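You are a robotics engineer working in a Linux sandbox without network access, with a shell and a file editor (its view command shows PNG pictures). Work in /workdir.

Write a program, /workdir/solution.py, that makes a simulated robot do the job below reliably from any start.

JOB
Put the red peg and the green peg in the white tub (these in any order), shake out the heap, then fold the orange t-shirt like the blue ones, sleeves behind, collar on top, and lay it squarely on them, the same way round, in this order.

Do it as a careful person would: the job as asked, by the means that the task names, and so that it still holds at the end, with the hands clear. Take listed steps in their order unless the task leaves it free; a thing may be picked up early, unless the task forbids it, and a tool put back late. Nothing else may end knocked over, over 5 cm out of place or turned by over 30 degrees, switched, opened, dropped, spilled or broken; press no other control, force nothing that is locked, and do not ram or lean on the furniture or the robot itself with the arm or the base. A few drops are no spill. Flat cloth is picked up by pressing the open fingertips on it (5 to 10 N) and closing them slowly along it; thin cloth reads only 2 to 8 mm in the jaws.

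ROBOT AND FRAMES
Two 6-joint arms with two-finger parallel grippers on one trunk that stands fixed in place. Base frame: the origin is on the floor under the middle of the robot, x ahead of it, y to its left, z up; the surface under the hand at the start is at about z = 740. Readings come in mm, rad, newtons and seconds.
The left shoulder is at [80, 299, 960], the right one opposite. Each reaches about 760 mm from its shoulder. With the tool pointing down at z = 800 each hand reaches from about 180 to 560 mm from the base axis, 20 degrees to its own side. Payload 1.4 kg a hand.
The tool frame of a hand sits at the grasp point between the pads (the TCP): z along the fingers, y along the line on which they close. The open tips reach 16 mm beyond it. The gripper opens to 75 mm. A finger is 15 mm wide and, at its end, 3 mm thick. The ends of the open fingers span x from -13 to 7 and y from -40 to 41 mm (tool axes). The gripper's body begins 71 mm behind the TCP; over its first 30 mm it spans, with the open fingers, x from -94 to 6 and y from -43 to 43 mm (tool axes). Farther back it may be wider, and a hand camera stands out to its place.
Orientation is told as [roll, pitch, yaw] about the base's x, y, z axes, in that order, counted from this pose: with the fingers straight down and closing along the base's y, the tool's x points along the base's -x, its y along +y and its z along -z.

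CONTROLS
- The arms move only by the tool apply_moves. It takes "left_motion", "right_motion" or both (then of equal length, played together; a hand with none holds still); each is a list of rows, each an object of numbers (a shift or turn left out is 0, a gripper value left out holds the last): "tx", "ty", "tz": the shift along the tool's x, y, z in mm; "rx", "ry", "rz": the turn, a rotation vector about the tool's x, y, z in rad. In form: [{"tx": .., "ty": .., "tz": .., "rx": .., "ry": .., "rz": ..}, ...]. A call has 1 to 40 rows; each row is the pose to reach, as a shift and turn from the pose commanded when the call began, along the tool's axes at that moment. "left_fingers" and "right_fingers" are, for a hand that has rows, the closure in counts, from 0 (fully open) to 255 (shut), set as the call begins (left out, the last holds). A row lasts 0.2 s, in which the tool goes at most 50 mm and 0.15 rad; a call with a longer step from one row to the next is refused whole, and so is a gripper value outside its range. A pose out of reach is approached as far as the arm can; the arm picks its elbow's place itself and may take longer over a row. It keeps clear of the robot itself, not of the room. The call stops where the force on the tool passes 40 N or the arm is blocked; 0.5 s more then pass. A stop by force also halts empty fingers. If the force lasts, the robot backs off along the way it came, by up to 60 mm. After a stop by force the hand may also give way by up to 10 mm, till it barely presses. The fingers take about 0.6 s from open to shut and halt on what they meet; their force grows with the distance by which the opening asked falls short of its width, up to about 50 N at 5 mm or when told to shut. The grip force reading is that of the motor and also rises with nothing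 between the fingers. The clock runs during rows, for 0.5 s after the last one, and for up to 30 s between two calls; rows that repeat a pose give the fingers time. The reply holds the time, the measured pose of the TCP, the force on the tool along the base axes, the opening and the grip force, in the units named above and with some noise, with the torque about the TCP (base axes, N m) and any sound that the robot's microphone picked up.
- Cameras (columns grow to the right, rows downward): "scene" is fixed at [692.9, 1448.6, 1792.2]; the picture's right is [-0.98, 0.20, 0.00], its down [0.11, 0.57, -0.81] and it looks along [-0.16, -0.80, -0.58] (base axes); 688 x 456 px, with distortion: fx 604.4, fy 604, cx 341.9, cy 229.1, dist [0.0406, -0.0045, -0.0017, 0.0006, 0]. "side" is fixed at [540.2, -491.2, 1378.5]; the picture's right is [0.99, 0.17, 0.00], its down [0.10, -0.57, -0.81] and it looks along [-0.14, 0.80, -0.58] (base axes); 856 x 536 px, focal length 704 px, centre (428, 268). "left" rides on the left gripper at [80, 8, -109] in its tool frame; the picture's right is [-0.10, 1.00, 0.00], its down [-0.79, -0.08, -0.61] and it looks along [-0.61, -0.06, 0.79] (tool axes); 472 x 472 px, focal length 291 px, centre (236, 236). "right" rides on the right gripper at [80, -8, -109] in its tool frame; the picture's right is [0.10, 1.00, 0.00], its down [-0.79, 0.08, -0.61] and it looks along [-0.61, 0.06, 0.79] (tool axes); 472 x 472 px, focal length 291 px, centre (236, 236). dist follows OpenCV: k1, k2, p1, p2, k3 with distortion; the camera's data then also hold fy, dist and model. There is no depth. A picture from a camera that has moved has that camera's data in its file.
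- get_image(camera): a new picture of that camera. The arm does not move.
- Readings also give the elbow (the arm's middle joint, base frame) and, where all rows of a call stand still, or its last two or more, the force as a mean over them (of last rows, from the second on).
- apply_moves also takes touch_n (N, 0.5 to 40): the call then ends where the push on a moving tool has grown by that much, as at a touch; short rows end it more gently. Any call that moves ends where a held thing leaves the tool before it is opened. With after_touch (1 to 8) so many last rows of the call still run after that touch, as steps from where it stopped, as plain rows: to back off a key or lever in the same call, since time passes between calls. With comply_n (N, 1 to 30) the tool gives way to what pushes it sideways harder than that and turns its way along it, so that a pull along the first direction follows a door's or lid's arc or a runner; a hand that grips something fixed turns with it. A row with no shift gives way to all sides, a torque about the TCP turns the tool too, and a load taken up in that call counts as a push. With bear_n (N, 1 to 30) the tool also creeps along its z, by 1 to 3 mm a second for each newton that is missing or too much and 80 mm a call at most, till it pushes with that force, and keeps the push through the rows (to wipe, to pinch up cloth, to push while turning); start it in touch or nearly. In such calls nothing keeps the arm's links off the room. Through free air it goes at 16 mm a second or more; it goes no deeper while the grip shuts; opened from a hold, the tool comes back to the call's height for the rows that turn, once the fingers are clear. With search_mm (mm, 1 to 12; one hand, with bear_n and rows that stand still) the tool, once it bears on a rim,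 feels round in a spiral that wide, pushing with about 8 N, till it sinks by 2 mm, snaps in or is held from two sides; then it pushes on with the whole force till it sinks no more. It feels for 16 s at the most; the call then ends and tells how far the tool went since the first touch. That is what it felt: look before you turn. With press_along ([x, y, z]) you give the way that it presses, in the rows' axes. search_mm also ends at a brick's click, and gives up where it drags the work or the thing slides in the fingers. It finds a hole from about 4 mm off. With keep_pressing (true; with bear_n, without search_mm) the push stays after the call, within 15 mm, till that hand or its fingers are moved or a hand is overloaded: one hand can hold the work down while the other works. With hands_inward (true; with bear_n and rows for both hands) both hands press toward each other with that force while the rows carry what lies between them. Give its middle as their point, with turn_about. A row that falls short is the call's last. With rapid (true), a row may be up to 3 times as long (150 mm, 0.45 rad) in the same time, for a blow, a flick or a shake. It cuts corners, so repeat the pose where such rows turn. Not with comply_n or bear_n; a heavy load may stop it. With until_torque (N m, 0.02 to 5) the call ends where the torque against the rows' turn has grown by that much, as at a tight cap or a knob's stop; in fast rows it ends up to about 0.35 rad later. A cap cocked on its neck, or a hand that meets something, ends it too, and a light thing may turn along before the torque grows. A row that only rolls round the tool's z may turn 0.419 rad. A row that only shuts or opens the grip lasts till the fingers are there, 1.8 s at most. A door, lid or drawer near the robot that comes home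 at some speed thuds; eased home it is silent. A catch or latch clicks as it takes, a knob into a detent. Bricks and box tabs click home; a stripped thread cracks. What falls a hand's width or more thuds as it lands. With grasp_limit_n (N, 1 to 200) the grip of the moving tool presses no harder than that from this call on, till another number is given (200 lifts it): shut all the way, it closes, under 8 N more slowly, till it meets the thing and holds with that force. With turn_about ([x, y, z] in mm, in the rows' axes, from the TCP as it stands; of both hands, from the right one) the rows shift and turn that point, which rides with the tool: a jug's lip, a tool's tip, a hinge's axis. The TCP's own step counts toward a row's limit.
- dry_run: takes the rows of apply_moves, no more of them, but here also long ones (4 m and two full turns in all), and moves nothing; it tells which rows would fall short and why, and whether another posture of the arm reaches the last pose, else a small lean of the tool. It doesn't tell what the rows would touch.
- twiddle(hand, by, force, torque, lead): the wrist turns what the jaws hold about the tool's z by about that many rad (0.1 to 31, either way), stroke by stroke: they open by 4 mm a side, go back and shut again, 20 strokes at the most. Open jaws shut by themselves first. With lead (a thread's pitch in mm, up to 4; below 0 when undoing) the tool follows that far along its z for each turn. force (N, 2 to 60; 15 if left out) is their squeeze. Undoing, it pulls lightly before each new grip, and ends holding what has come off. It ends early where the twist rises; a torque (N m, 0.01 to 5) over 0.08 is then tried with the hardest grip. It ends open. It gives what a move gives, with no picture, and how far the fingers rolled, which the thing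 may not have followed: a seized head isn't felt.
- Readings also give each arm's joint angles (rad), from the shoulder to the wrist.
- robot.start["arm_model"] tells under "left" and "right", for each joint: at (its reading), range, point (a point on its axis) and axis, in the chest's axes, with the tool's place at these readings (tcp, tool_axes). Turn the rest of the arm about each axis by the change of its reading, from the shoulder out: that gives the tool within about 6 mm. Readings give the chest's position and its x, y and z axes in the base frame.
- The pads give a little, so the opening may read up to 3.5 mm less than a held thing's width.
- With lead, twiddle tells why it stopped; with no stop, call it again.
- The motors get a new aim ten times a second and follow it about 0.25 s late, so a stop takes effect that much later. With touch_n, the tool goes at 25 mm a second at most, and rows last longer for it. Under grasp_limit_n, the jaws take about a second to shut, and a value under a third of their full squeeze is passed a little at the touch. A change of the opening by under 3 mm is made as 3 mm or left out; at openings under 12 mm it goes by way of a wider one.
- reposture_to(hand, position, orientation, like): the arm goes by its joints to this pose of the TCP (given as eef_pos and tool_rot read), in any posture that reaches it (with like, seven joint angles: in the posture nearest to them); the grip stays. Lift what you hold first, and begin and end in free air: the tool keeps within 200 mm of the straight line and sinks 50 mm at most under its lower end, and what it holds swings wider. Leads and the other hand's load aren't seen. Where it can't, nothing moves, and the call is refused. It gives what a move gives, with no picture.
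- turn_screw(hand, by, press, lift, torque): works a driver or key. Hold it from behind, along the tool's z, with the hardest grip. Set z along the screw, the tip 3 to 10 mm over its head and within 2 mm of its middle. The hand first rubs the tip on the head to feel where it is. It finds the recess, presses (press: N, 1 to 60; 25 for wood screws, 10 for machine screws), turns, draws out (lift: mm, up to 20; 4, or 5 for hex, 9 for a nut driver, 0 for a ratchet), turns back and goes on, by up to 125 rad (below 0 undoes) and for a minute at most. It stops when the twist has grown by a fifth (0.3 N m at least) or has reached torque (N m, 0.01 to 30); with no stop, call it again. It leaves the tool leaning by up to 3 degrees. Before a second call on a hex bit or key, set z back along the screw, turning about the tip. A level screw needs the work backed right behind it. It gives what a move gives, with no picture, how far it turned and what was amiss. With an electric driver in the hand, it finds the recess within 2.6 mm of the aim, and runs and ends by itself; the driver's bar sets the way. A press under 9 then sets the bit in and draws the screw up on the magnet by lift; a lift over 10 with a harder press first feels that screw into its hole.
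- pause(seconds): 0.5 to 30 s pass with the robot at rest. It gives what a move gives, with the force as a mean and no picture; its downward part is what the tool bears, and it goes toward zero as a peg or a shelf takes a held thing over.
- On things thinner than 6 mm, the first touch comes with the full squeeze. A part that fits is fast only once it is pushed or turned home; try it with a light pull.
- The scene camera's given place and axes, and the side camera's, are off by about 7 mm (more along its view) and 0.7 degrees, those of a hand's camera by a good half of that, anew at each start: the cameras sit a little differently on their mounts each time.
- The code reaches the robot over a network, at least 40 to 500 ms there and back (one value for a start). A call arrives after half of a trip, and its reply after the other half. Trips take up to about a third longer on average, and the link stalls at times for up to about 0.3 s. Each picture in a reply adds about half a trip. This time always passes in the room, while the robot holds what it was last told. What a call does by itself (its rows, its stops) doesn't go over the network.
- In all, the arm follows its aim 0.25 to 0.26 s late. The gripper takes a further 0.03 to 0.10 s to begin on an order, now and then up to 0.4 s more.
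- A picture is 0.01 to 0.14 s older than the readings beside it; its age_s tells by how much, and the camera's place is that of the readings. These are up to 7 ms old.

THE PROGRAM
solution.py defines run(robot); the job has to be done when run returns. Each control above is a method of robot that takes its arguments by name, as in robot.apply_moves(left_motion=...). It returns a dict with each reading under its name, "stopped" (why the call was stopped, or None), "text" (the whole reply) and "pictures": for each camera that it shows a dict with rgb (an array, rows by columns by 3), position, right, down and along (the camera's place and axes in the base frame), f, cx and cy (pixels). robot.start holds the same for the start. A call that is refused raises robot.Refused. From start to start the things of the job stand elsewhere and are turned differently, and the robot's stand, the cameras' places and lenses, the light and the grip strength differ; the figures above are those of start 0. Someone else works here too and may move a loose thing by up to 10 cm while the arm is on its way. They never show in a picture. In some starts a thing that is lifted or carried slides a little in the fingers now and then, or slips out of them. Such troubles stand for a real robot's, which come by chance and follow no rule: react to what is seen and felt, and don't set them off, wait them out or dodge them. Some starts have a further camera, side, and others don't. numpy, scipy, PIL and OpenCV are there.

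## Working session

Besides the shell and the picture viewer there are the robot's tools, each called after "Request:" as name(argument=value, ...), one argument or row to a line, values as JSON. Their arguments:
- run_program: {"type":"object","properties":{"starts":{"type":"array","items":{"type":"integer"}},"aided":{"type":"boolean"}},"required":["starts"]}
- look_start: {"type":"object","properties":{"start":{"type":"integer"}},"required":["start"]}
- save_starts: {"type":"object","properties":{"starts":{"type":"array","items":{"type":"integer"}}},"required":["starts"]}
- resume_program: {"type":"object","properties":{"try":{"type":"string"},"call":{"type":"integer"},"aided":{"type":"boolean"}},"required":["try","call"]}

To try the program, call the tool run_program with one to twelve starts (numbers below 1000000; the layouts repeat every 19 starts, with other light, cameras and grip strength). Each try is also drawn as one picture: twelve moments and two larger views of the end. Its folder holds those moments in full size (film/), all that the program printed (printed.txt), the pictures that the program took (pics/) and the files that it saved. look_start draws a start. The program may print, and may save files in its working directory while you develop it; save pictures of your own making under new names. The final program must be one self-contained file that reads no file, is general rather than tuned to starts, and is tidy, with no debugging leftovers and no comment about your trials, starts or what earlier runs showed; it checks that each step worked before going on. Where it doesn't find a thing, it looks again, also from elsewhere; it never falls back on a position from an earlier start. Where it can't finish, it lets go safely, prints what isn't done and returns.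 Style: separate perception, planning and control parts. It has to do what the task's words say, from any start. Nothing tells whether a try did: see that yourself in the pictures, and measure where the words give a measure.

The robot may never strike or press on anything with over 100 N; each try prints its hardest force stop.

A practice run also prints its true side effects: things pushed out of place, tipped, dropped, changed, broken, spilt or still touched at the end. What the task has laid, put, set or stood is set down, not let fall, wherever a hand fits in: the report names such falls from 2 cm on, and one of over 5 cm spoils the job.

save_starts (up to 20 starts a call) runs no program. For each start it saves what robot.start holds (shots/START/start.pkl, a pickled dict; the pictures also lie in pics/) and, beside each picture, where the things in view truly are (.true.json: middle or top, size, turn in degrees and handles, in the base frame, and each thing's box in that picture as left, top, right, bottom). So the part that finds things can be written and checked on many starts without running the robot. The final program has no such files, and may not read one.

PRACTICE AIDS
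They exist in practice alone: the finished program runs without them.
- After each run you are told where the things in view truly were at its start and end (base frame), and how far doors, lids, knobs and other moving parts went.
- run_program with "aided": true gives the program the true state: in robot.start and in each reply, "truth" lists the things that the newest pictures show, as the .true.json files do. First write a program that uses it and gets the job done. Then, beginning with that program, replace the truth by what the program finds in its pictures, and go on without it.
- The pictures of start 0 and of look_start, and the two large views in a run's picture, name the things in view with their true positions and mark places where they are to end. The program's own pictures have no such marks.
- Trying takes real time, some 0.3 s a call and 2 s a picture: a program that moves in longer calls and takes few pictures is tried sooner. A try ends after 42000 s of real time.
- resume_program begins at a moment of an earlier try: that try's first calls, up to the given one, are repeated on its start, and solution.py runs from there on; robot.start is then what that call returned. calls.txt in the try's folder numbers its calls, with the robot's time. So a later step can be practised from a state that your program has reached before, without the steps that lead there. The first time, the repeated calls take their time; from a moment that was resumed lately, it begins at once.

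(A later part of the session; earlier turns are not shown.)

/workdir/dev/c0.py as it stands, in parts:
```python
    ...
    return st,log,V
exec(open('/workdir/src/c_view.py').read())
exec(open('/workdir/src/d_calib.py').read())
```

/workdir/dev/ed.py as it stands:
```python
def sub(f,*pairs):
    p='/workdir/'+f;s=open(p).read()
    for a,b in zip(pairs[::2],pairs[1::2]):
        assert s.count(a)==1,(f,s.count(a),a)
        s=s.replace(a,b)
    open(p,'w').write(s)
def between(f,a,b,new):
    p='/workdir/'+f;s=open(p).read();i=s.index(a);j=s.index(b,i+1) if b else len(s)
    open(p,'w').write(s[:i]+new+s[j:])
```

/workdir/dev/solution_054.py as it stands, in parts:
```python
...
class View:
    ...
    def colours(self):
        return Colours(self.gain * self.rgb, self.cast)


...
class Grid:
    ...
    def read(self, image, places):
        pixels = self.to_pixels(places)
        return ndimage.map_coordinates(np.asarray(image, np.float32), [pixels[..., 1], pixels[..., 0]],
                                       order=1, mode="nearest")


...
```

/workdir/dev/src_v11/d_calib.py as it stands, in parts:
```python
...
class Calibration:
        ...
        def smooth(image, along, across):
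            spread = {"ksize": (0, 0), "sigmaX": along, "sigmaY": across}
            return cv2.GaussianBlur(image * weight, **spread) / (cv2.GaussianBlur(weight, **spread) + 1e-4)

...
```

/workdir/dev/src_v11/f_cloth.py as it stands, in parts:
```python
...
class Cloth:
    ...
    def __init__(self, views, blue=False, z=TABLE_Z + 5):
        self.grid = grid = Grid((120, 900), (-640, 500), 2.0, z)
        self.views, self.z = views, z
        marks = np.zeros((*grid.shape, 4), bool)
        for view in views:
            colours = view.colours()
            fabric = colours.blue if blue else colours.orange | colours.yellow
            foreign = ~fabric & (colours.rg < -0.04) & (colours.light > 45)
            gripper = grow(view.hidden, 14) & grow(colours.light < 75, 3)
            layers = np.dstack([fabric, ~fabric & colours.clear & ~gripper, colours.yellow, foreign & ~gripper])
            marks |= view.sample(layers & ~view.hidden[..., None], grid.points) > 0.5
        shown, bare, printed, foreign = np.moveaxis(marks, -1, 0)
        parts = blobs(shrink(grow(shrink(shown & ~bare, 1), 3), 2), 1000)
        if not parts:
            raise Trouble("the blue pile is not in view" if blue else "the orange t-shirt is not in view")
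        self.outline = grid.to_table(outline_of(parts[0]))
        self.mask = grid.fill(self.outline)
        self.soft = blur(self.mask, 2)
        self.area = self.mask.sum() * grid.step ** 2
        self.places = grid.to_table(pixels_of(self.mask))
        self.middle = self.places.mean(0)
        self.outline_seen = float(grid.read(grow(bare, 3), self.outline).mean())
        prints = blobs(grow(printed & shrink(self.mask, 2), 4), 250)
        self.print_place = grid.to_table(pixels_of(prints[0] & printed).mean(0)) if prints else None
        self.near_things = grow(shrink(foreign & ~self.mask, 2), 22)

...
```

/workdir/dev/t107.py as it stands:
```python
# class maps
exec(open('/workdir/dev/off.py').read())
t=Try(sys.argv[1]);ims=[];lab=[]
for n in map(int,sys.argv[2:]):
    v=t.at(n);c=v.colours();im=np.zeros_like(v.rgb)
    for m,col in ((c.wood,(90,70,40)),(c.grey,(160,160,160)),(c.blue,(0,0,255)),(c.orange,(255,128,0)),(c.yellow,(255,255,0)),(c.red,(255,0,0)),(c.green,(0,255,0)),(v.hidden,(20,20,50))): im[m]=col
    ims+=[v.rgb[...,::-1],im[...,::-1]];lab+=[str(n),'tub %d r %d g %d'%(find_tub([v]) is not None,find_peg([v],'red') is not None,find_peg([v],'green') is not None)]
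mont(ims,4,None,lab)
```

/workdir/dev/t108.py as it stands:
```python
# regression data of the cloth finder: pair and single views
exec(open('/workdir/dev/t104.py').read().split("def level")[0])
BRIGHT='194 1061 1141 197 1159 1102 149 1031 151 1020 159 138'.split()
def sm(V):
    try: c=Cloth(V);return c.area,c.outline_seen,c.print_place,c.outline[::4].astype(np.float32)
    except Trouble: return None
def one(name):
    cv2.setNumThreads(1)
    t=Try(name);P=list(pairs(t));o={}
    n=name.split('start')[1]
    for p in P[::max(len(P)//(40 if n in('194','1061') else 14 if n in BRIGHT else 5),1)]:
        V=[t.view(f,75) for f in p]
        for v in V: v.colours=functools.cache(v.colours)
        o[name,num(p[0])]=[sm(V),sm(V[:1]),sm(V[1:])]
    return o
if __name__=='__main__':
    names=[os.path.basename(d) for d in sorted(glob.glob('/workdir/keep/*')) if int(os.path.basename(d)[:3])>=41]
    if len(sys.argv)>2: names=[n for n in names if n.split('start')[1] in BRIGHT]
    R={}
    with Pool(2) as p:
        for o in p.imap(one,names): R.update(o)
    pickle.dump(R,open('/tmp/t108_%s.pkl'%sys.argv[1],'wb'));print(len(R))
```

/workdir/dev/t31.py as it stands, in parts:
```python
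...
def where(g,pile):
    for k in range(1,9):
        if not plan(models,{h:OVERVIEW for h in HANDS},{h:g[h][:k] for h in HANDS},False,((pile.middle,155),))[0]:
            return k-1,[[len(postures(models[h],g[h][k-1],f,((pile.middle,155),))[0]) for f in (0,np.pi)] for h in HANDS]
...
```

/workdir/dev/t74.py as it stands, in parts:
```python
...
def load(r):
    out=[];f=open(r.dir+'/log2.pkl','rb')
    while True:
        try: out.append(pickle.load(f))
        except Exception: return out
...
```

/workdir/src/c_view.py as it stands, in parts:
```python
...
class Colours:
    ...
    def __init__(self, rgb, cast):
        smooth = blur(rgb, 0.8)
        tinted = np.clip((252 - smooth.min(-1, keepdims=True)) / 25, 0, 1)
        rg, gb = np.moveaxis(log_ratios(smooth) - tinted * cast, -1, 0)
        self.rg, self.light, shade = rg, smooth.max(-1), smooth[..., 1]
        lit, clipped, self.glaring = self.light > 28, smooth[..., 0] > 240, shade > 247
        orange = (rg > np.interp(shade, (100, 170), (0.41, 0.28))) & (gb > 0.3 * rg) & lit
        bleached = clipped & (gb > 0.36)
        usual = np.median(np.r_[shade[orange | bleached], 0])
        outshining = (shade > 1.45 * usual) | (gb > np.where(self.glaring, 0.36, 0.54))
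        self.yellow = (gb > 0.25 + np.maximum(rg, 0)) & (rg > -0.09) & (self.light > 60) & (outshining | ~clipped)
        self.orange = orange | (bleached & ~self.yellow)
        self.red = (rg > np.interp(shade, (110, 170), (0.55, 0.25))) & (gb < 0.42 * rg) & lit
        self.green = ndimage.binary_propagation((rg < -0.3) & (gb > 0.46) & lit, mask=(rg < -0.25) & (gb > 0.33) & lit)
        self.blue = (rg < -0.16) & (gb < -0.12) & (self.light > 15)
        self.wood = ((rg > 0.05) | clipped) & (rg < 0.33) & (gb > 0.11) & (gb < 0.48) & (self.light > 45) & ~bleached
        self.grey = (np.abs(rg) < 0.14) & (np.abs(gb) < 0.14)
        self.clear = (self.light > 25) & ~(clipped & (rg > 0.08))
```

View /workdir/view/a.png

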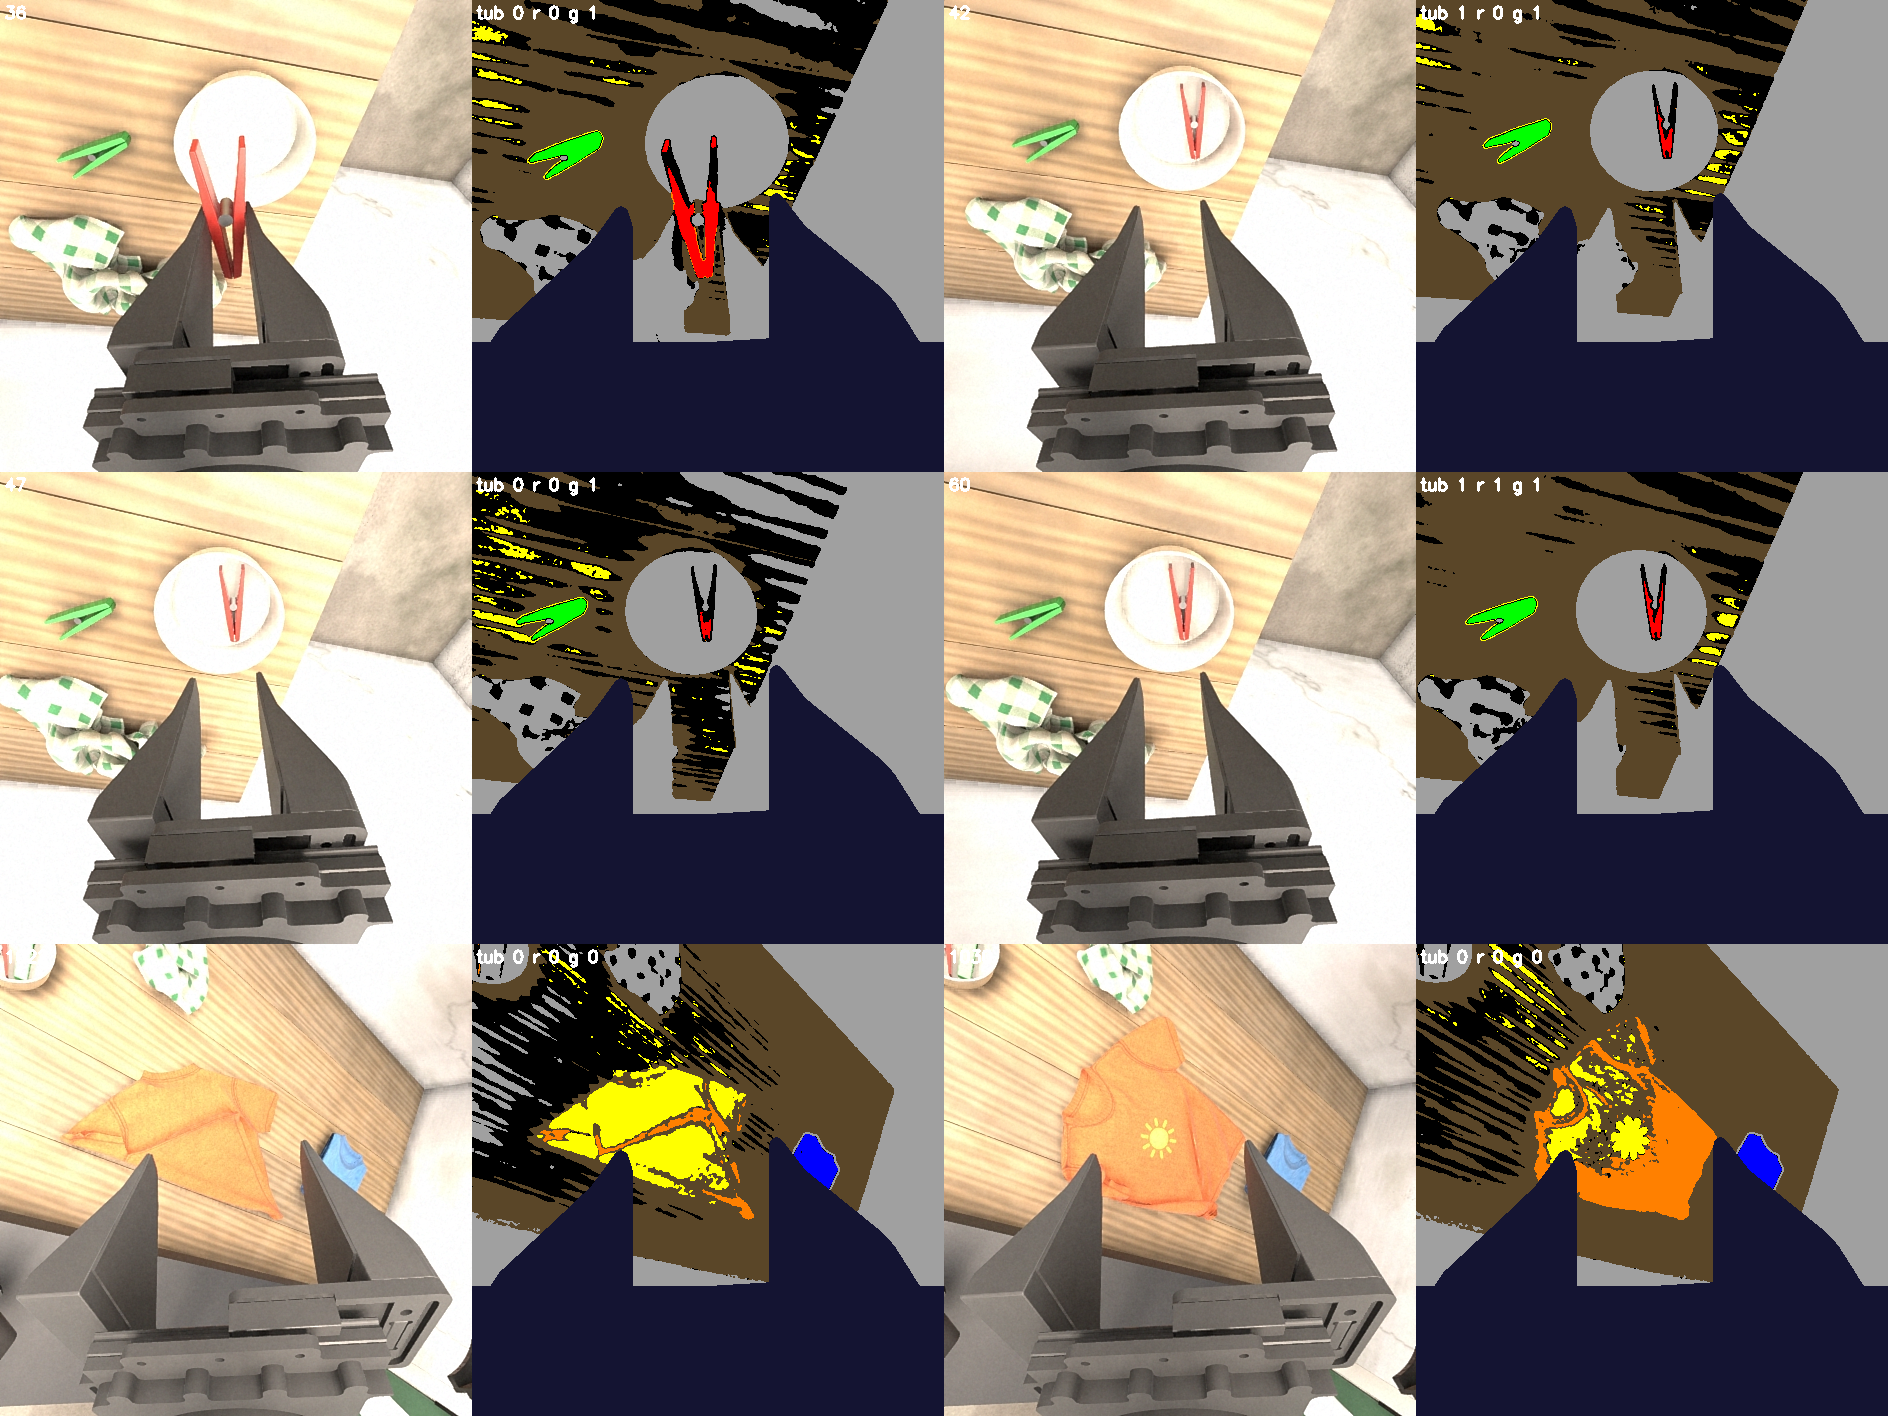

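```bash
cd /workdir && top -b -n 1 | head -12; cat /tmp/bash_jobs.1000/f052d934dc6a/stderr; tail -3 /tmp/bash_jobs.1000/f052d934dc6a/stdout
```

```text
top - 22:16:07 up 1 day,  1:55,  0 users,  load average: 0.02, 0.13, 0.19
Tasks: 85 total, 1 running, 84 sleep, 0 d-sleep, 0 stopped, 0 zombie
%Cpu(s):  0.0 us,  0.0 sy,  0.0 ni,100.0 id,  0.0 wa,  0.0 hi,  0.0 si,  0.0 st 
MiB Mem :   3984.7 total,   3541.8 free,    437.9 used,    258.2 buff/cache     
MiB Swap:      0.0 total,      0.0 free,      0.0 used.   3546.9 avail Mem 

  PID USER      PR  NI    VIRT    RES    SHR S  %CPU  %MEM     TIME+ COMMAND
    1 root      10 -10   66728  14120  10016 S   0.0   0.3   5:07.24 process_a+
    2 root      20   0       0      0      0 S   0.0   0.0   0:00.01 kthreadd
    3 root      20   0       0      0      0 S   0.0   0.0   0:00.00 pool_work+
    4 root       0 -20       0      0      0 I   0.0   0.0   0:00.00 kworker/R+
    5 root       0 -20       0      0      0 I   0.0   0.0   0:00.00 kworker/R+
    ims=[i for _,l in res for i in (l if sys.argv[2:] else l[-1:])];C=6 if sys.argv[2:] else 4
    while len(ims)%C: ims.append(ims[0]*0)
    cv2.imwrite('/workdir/view/a.png',np.vstack([np.hstack(ims[i:i+C]) for i in range(0,len(ims),C)]))
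```

```bash
cd /workdir && kill -- -$(cat /tmp/bash_jobs.1000/f052d934dc6a/pid); sed -i '/setNumThreads/d' dev/t108.py; python3 - <<'EOF'
exec(open('/workdir/dev/ed.py').read())
sub('src/f_cloth.py',"""            layers = np.dstack([fabric, ~fabric & colours.clear & ~gripper, colours.yellow, foreign & ~gripper])
""","""            layers = np.dstack([fabric, ~fabric & colours.clear & ~gripper, colours.yellow | colours.glaring,
                                foreign & ~gripper])
""")
EOF
time TAG=b SRC=dev/solution_054.py timeout 280 python3 dev/t108.py old; time TAG=b timeout 280 python3 dev/t108.py new; TAG=b python3 dev/t107.py 054_start194 36 42 47 60 1022 1030
```

```text
574
574
real	0m54.973s
user	1m32.967s
sys	0m3.443s

real	0m53.824s
user	1m37.079s
sys	0m2.364s
```

View /workdir/view/a.png

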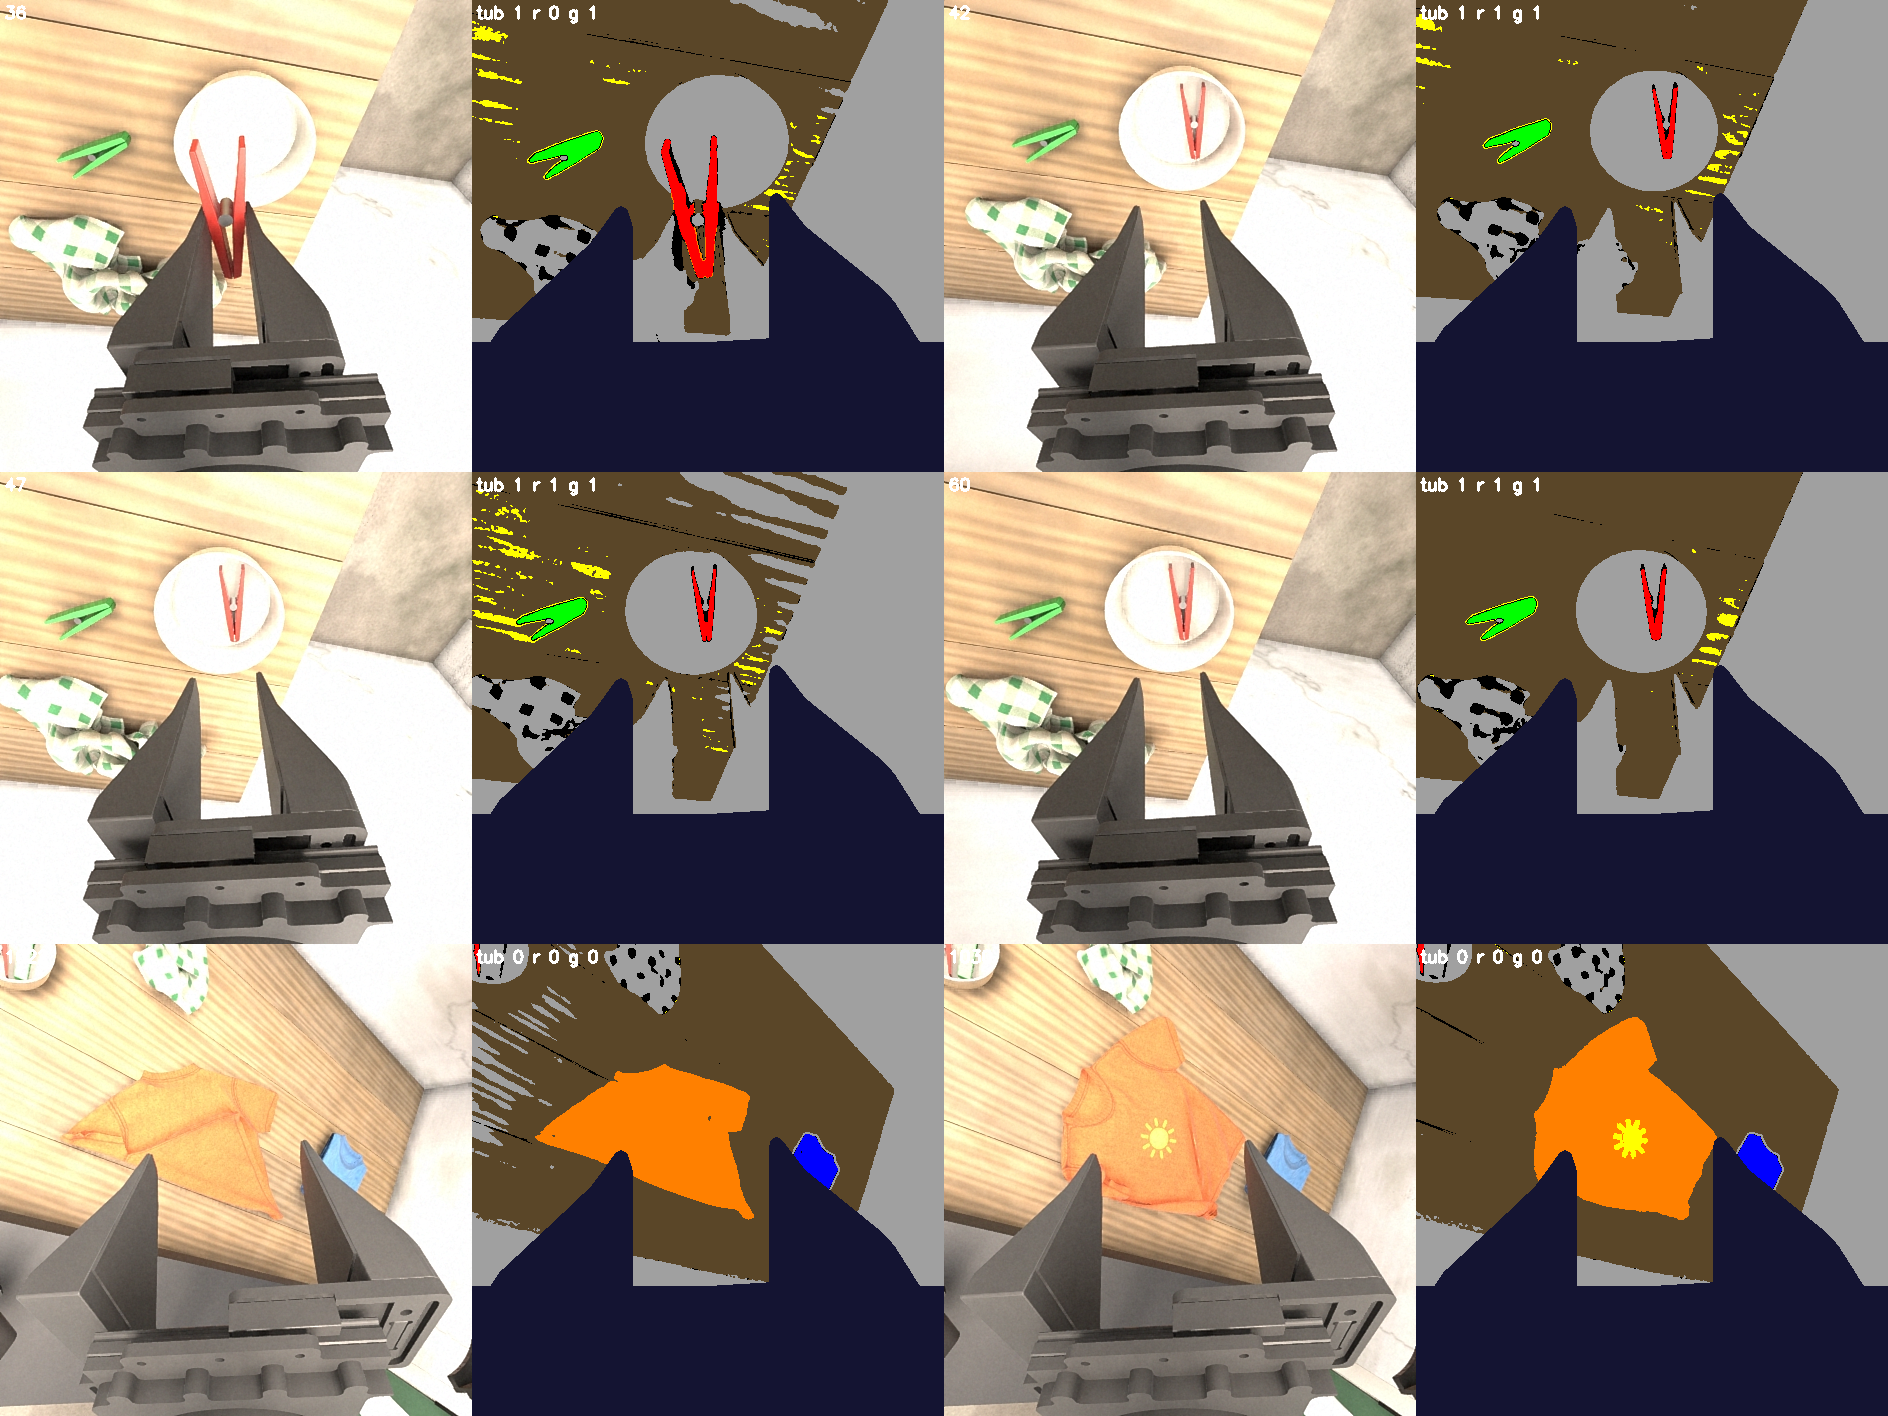

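```bash
cd /workdir && cat > dev/t109.py <<'EOF'
import pickle,numpy as np,sys,collections
from scipy.spatial import cKDTree as T
A=pickle.load(open('/tmp/t108_old.pkl','rb'));B=pickle.load(open('/tmp/t108_%s.pkl'%(sys.argv[1:] or ['new'])[0],'rb'))
H=lambda a,b:max(T(a).query(b)[0].max(),T(b).query(a)[0].max())
P=lambda r:'-' if r is None or r[2] is None else '%d,%d'%tuple(r[2])
n=collections.Counter()
for k in B:
    a,b=A[k],B[k];msg=[]
    for i,w in enumerate('PLR'):
        if (a[i] is None)!=(b[i] is None): msg.append(w+' found %d'%(b[i] is not None));continue
        if a[i] is None: continue
        if H(a[i][3],b[i][3])>12: msg.append(w+' outline %.0f area %d>%d'%(H(a[i][3],b[i][3]),a[i][0]/100,b[i][0]/100))
        if (a[i][2] is None)!=(b[i][2] is None) or (a[i][2] is not None and np.linalg.norm(a[i][2]-b[i][2])>4): msg.append(w+' print')
    if msg:
        n[k[0]]+=1
        if '194' not in k[0] or len({r is None or r[2] is None for r in b})>1: print(k[0][9:],k[1],'; '.join(msg),'| old',*map(P,a),'| new',*map(P,b))
print(n)
for name in ('054_start194','053_start1061'): print(name,'seen',np.round([B[k][0][1] for k in B if k[0]==name and B[k][0]],2))
EOF
python3 dev/t109.py
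```

```text
148 101 R print | old 419,82 419,82 426,56 | new 419,81 419,81 420,78
148 267 R print | old 409,35 409,36 413,27 | new 409,36 409,36 410,31
149 119 R print | old 416,-22 417,-22 415,-25 | new 417,-22 417,-21 414,-21
1061 91 P print; R print | old 381,57 384,53 373,73 | new 384,66 384,52 384,80
1061 139 P print | old 440,5 438,6 - | new 438,11 438,6 -
1061 150 P print; R print | old 532,-21 532,-21 541,-26 | new 531,-16 530,-21 532,-5
1061 201 P print; L print; R print | old 434,4 432,-1 434,8 | new 437,9 436,1 437,13
1061 212 P print; R print | old 516,-2 516,-2 - | new 515,2 515,-2 515,17
1061 239 P print; R print | old 406,-30 406,-30 - | new 406,-24 405,-28 406,-21
1061 252 R print | old 504,0 504,0 484,-4 | new 504,4 504,0 503,16
1061 308 R print | old 483,-23 482,-25 - | new 482,-24 482,-25 482,-19
1061 317 P print; R print | old 434,25 436,23 - | new 437,29 436,26 438,35
1061 334 R outline 13 area 973>972 | old 413,-68 413,-68 - | new 413,-66 413,-68 -
1061 370 P print; R print | old 501,1 501,0 - | new 500,5 500,0 500,18
1061 386 P print | old 500,0 500,0 - | new 497,6 497,0 -
1061 402 P print; L print | old 504,2 504,2 - | new 499,9 499,2 -
1061 418 P print | old 503,4 503,3 - | new 501,8 501,2 -
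1061 509 P print; R print | old 507,1 507,1 - | new 503,3 503,1 503,15
1061 571 P print; L print; R print | old 411,-30 412,-30 - | new 412,-24 412,-26 413,-20
1061 582 P print; R outline 13 area 422>424 | old 494,-1 493,-1 - | new 493,4 493,-1 -
1061 607 P print | old 398,-381 414,-440 393,-363 | new 399,-385 414,-440 394,-364
1061 630 R print | old 518,-17 518,-16 508,-38 | new 518,-14 518,-16 519,-9
1061 638 R print | old 425,7 423,4 446,41 | new 423,6 423,4 425,12
1061 646 P print; L print | old 375,83 376,82 - | new 390,79 388,76 -
1061 663 R outline 80 area 1157>1072 | old 433,39 432,39 - | new 430,42 432,39 -
1061 673 P print; R print | old 528,-12 526,-17 530,-3 | new 526,-8 525,-16 528,1
1061 678 P print; R outline 22 area 573>575; R print | old 534,-17 529,-21 546,-9 | new 530,-12 529,-21 -
1061 683 P print; R outline 23 area 596>599; R print | old 536,-16 531,-20 546,-9 | new 531,-13 530,-20 539,-5
1061 689 P print; R print | old 537,-17 532,-22 544,-11 | new 533,-15 531,-22 535,-3
1061 697 P outline 46 area 791>808; P print | old 299,35 298,47 - | new 298,53 298,48 -
1061 713 R print | old 395,48 396,44 388,63 | new 398,49 397,44 392,60
1061 731 P print; L print; R print | old 409,93 410,79 408,104 | new 413,98 413,82 413,111
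1061 747 R print | old 425,57 424,44 426,63 | new 426,59 424,44 427,67
1061 756 R print | old 372,49 372,49 - | new 373,52 372,49 375,60
1061 772 R outline 72 area 1134>1088; R print | old 440,20 438,17 451,43 | new 438,20 438,17 -
1061 782 P print; R print | old 534,-18 534,-18 541,-25 | new 534,-11 533,-17 535,3
1102 80 P outline 58 area 790>831; P print; L outline 65 area 726>810; L print | old 290,62 292,56 - | new 286,71 290,60 -
1159 96 P print; R print | old 422,27 422,27 - | new 419,41 422,27 419,43
1159 109 P print; R print | old 511,-16 509,-16 521,-21 | new 509,-12 508,-15 512,-5
190 178 R print | old 297,59 296,55 300,71 | new 297,59 296,55 -
194 687 P outline 87 area 1033>1070; P print; L outline 124 area 678>1023; L print | old 455,66 455,68 - | new 390,24 391,22 -
197 85 R print | old 366,20 367,21 344,-1 | new 367,22 368,22 364,22
197 106 R print | old 409,14 409,16 411,2 | new 408,16 408,17 406,15
197 116 R print | old 397,76 397,77 - | new 396,77 397,77 395,73
197 130 R print | old 507,-3 508,-6 503,0 | new 507,-5 508,-5 505,-4
Counter({'054_start194': 46, '053_start1061': 33, '054_start197': 4, '041_start148': 2, '053_start1159': 2, '042_start149': 1, '053_start1102': 1, '054_start190': 1})
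054_start194 seen [1.   1.   1.   0.9  1.   0.98 0.95 1.   0.98 0.94 1.   1.   0.98 1.
 1.   0.99 0.98 1.   1.   0.97 0.99 1.   0.98 1.   1.   0.99 1.   1.
 0.99 0.99 1.   0.91 1.   0.99 0.99 1.   0.98 0.9  0.99 0.97 1.   0.97
 1.   0.98 1.   0.96]
053_start1061 seen [1.   0.97 0.83 0.86 0.99 0.97 1.   0.82 0.97 1.   0.94 1.   0.92 0.99
 0.95 0.83 0.86 0.98 1.   0.93 0.98 0.93 1.   0.95 0.95 0.86 0.87 0.82
 1.   0.89 0.92 0.94 1.   0.94 0.97 1.   0.79 0.92 0.99 0.95 0.94 0.94
 0.83 0.94 0.98 0.96 1.   0.99 0.99 1.   1.   1.   1.   0.87 0.98 0.98
 0.93 0.98 0.93 0.94 0.98 1.  ]
```

```bash
cd /workdir && sed -i 's/(c.red,(255,0,0))/(c.glaring\&~c.yellow,(255,255,255)),(c.red,(255,0,0))/' dev/t107.py && TAG=b python3 dev/t107.py 053_start1061 150 151 370 371 646 647 && cp view/a.png view/b.png && TAG=b python3 dev/t107.py 053_start1159 96 97 109 110
```

```text
(no output)
```

View /workdir/view/b.png

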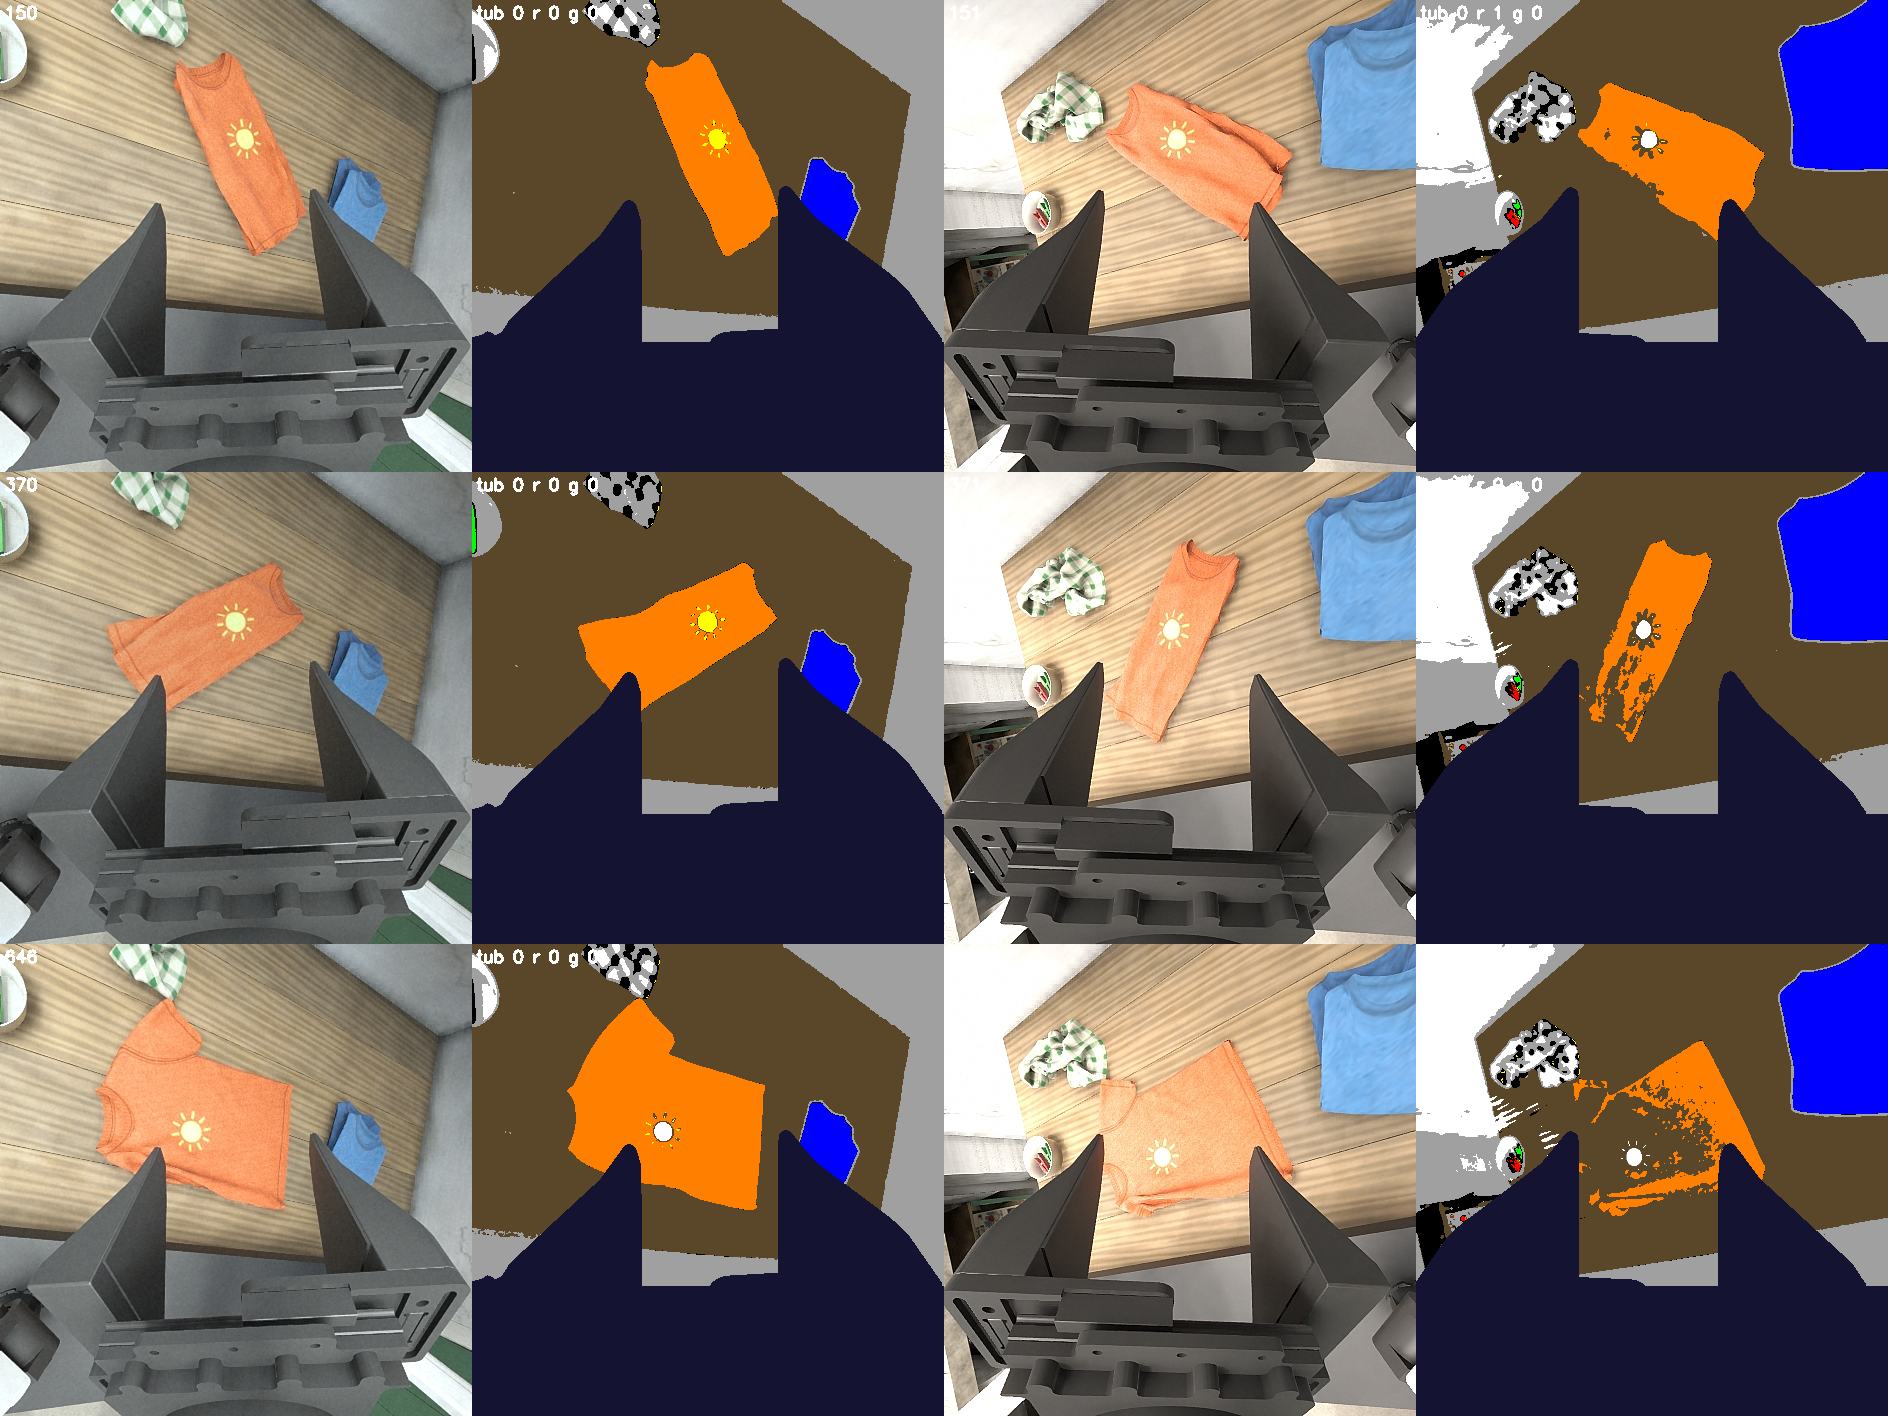

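View /workdir/view/a.png

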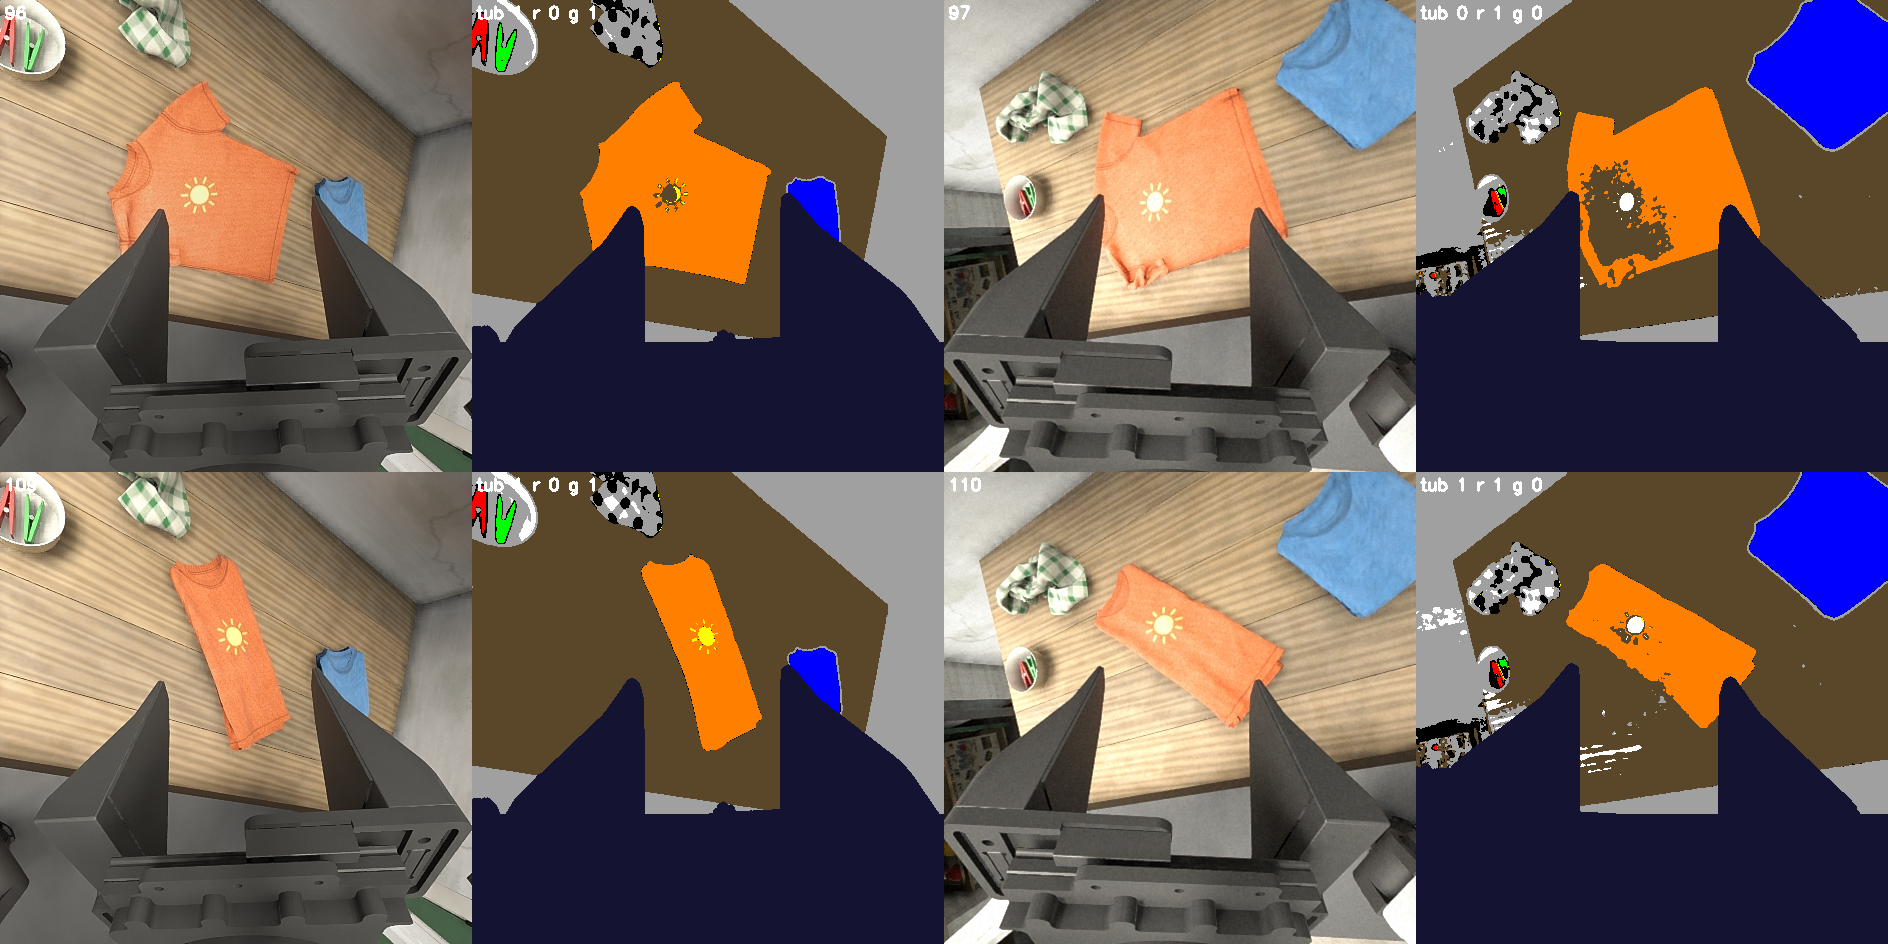

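```bash
cd /workdir && python3 - <<'EOF'
exec(open('/workdir/dev/ed.py').read())
between('src/c_view.py',"        lit, clipped, self.glaring","        self.orange = orange","""        lit, clipped = self.light > 28, smooth[..., 0] > 240
        orange = (rg > np.interp(shade, (100, 170), (0.41, 0.28))) & (gb > 0.3 * rg) & lit
        bleached = clipped & (gb > 0.36)
        shining = shade > np.clip(1.4 * np.median(np.r_[shade[orange | bleached], 0]), 212, 247)
        least = np.maximum(0.25 + np.maximum(rg, 0), clipped * np.where(shining, 0.3, 0.54))
        self.yellow = (gb > least) & (rg > -0.09) & (self.light > 60)
        self.printed = self.yellow | shining
""")
sub('src/f_cloth.py',"""colours.yellow | colours.glaring,
                                foreign""","colours.printed, foreign")
EOF
sed -i 's/c.glaring/c.printed/' dev/t107.py; TAG=b timeout 280 python3 dev/t108.py new; python3 dev/t109.py | grep -v "^1061 .* P print; R print \|^1061 [0-9]* R print"; TAG=b python3 dev/t107.py 053_start1102 80 81;  cp view/a.png view/b.png; TAG=b python3 dev/t107.py 054_start190 178 179; python3 -c "
import cv2,numpy as np
cv2.imwrite('view/a.png',np.vstack([cv2.imread('view/b.png'),cv2.imread('view/a.png')]))"
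```

```text
574
148 101 R print | old 419,82 419,82 426,56 | new 420,81 419,81 421,79
148 267 R print | old 409,35 409,36 413,27 | new 409,35 409,36 410,32
147 132 R print | old 431,14 431,14 426,7 | new 432,12 431,13 435,10
147 217 R print | old 432,10 432,11 436,0 | new 432,10 432,11 436,6
149 119 R print | old 416,-22 417,-22 415,-25 | new 415,-21 417,-21 414,-21
173 126 P print; R print | old 495,10 495,10 497,16 | new 498,16 494,10 499,20
173 175 P print | old 493,7 493,6 497,18 | new 495,11 491,6 500,18
178 130 R print | old 422,46 422,44 421,47 | new 423,45 422,44 424,44
1001 261 R print | old 441,-35 437,-31 448,-41 | new 442,-34 437,-31 453,-45
1020 124 R print | old 415,-15 415,-14 421,-18 | new 416,-15 415,-16 419,-15
1020 174 R print | old 376,-13 376,-13 383,-18 | new 377,-13 377,-14 380,-11
1061 80 P print | old - 294,-30 - | new 299,-24 294,-30 -
1061 110 P print | old 353,-12 353,-15 - | new 353,-6 353,-15 -
1061 139 P print | old 440,5 438,6 - | new 436,14 435,8 -
1061 201 P print; L print; R print | old 434,4 432,-1 434,8 | new 438,10 437,2 438,15
1061 221 P print | old 306,-73 301,-64 - | new 307,-63 301,-62 -
1061 317 P print; L print; R print | old 434,25 436,23 - | new 438,30 436,27 438,34
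1061 334 P print; R outline 13 area 973>972 | old 413,-68 413,-68 - | new 413,-64 413,-67 -
1061 343 P print | old 388,-41 388,-41 - | new 389,-37 388,-41 -
1061 386 P print | old 500,0 500,0 - | new 497,7 497,0 -
1061 402 P print; L print | old 504,2 504,2 - | new 499,9 499,2 -
1061 418 P print | old 503,4 503,3 - | new 500,9 500,2 -
1061 498 P print | old 440,-24 439,-24 - | new 439,-19 439,-23 -
1061 509 P print; L print; R print | old 507,1 507,1 - | new 502,5 502,1 503,15
1061 571 P print; L print; R print | old 411,-30 412,-30 - | new 413,-22 413,-25 414,-18
1061 582 P print; R outline 14 area 422>424 | old 494,-1 493,-1 - | new 493,8 493,0 -
1061 646 P print; L print | old 375,83 376,82 - | new 391,77 390,75 -
1061 663 P print; L print; R outline 80 area 1157>1072 | old 433,39 432,39 - | new 428,43 427,38 -
1061 678 P print; R outline 20 area 573>573; R print | old 534,-17 529,-21 546,-9 | new 529,-9 528,-19 -
1061 683 P print; R outline 23 area 596>593; R print | old 536,-16 531,-20 546,-9 | new 531,-11 529,-20 531,-20
1061 697 P outline 46 area 791>808; P print | old 299,35 298,47 - | new 299,56 298,48 -
1061 713 P print; R outline 28 area 805>800; R print | old 395,48 396,44 388,63 | new 401,49 400,44 -
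1061 731 P print; L print; R print | old 409,93 410,79 408,104 | new 414,100 413,84 414,111
1061 772 R outline 71 area 1134>1088; R print | old 440,20 438,17 451,43 | new 437,21 437,17 -
1102 80 P outline 58 area 790>831; P print; L outline 65 area 726>810; L print | old 290,62 292,56 - | new 288,70 290,60 -
1159 64 P print; R print | old 574,-26 574,-49 573,12 | new 575,-17 574,-48 575,18
1159 96 P print; L print; R print | old 422,27 422,27 - | new 417,43 414,41 419,43
1159 109 P print; R print | old 511,-16 509,-16 521,-21 | new 509,-9 508,-15 511,-4
189 153 L print | old 282,-76 284,-80 - | new 282,-76 - -
190 178 R print | old 297,59 296,55 300,71 | new 296,56 296,55 -
194 687 P outline 87 area 1033>1070; P print; L outline 124 area 678>1023; L print | old 455,66 455,68 - | new 390,24 391,22 -
197 85 R print | old 366,20 367,21 344,-1 | new 367,22 368,22 365,24
197 106 R print | old 409,14 409,16 411,2 | new 406,17 408,17 404,16
197 116 R print | old 397,76 397,77 - | new 396,75 397,77 394,72
197 130 R print | old 507,-3 508,-6 503,0 | new 508,-5 508,-5 505,-4
Counter({'054_start194': 46, '053_start1061': 36, '054_start197': 4, '053_start1159': 3, '041_start148': 2, '042_start147': 2, '043_start173': 2, '053_start1020': 2, '042_start149': 1, '044_start178': 1, '053_start1001': 1, '053_start1102': 1, '054_start189': 1, '054_start190': 1})
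054_start194 seen [1.   1.   1.   0.9  1.   0.98 0.95 1.   0.98 0.94 1.   1.   0.98 1.
 1.   0.99 0.98 1.   1.   0.97 0.99 1.   0.98 1.   1.   0.99 1.   1.
 0.99 0.99 1.   0.91 1.   0.99 0.99 1.   0.98 0.9  0.99 0.97 1.   0.97
 1.   0.98 1.   0.96]
053_start1061 seen [1.   0.97 0.83 0.86 0.99 0.97 1.   0.82 0.97 1.   0.94 1.   0.92 0.99
 0.95 0.83 0.86 0.98 1.   0.93 0.98 0.93 1.   0.95 0.95 0.86 0.87 0.82
 1.   0.89 0.92 0.94 1.   0.94 0.97 1.   0.79 0.92 0.99 0.95 0.94 0.94
 0.83 0.94 0.98 0.96 1.   0.99 0.99 1.   1.   1.   1.   0.87 0.98 0.98
 0.93 0.98 0.93 0.94 0.98 1.  ]
```

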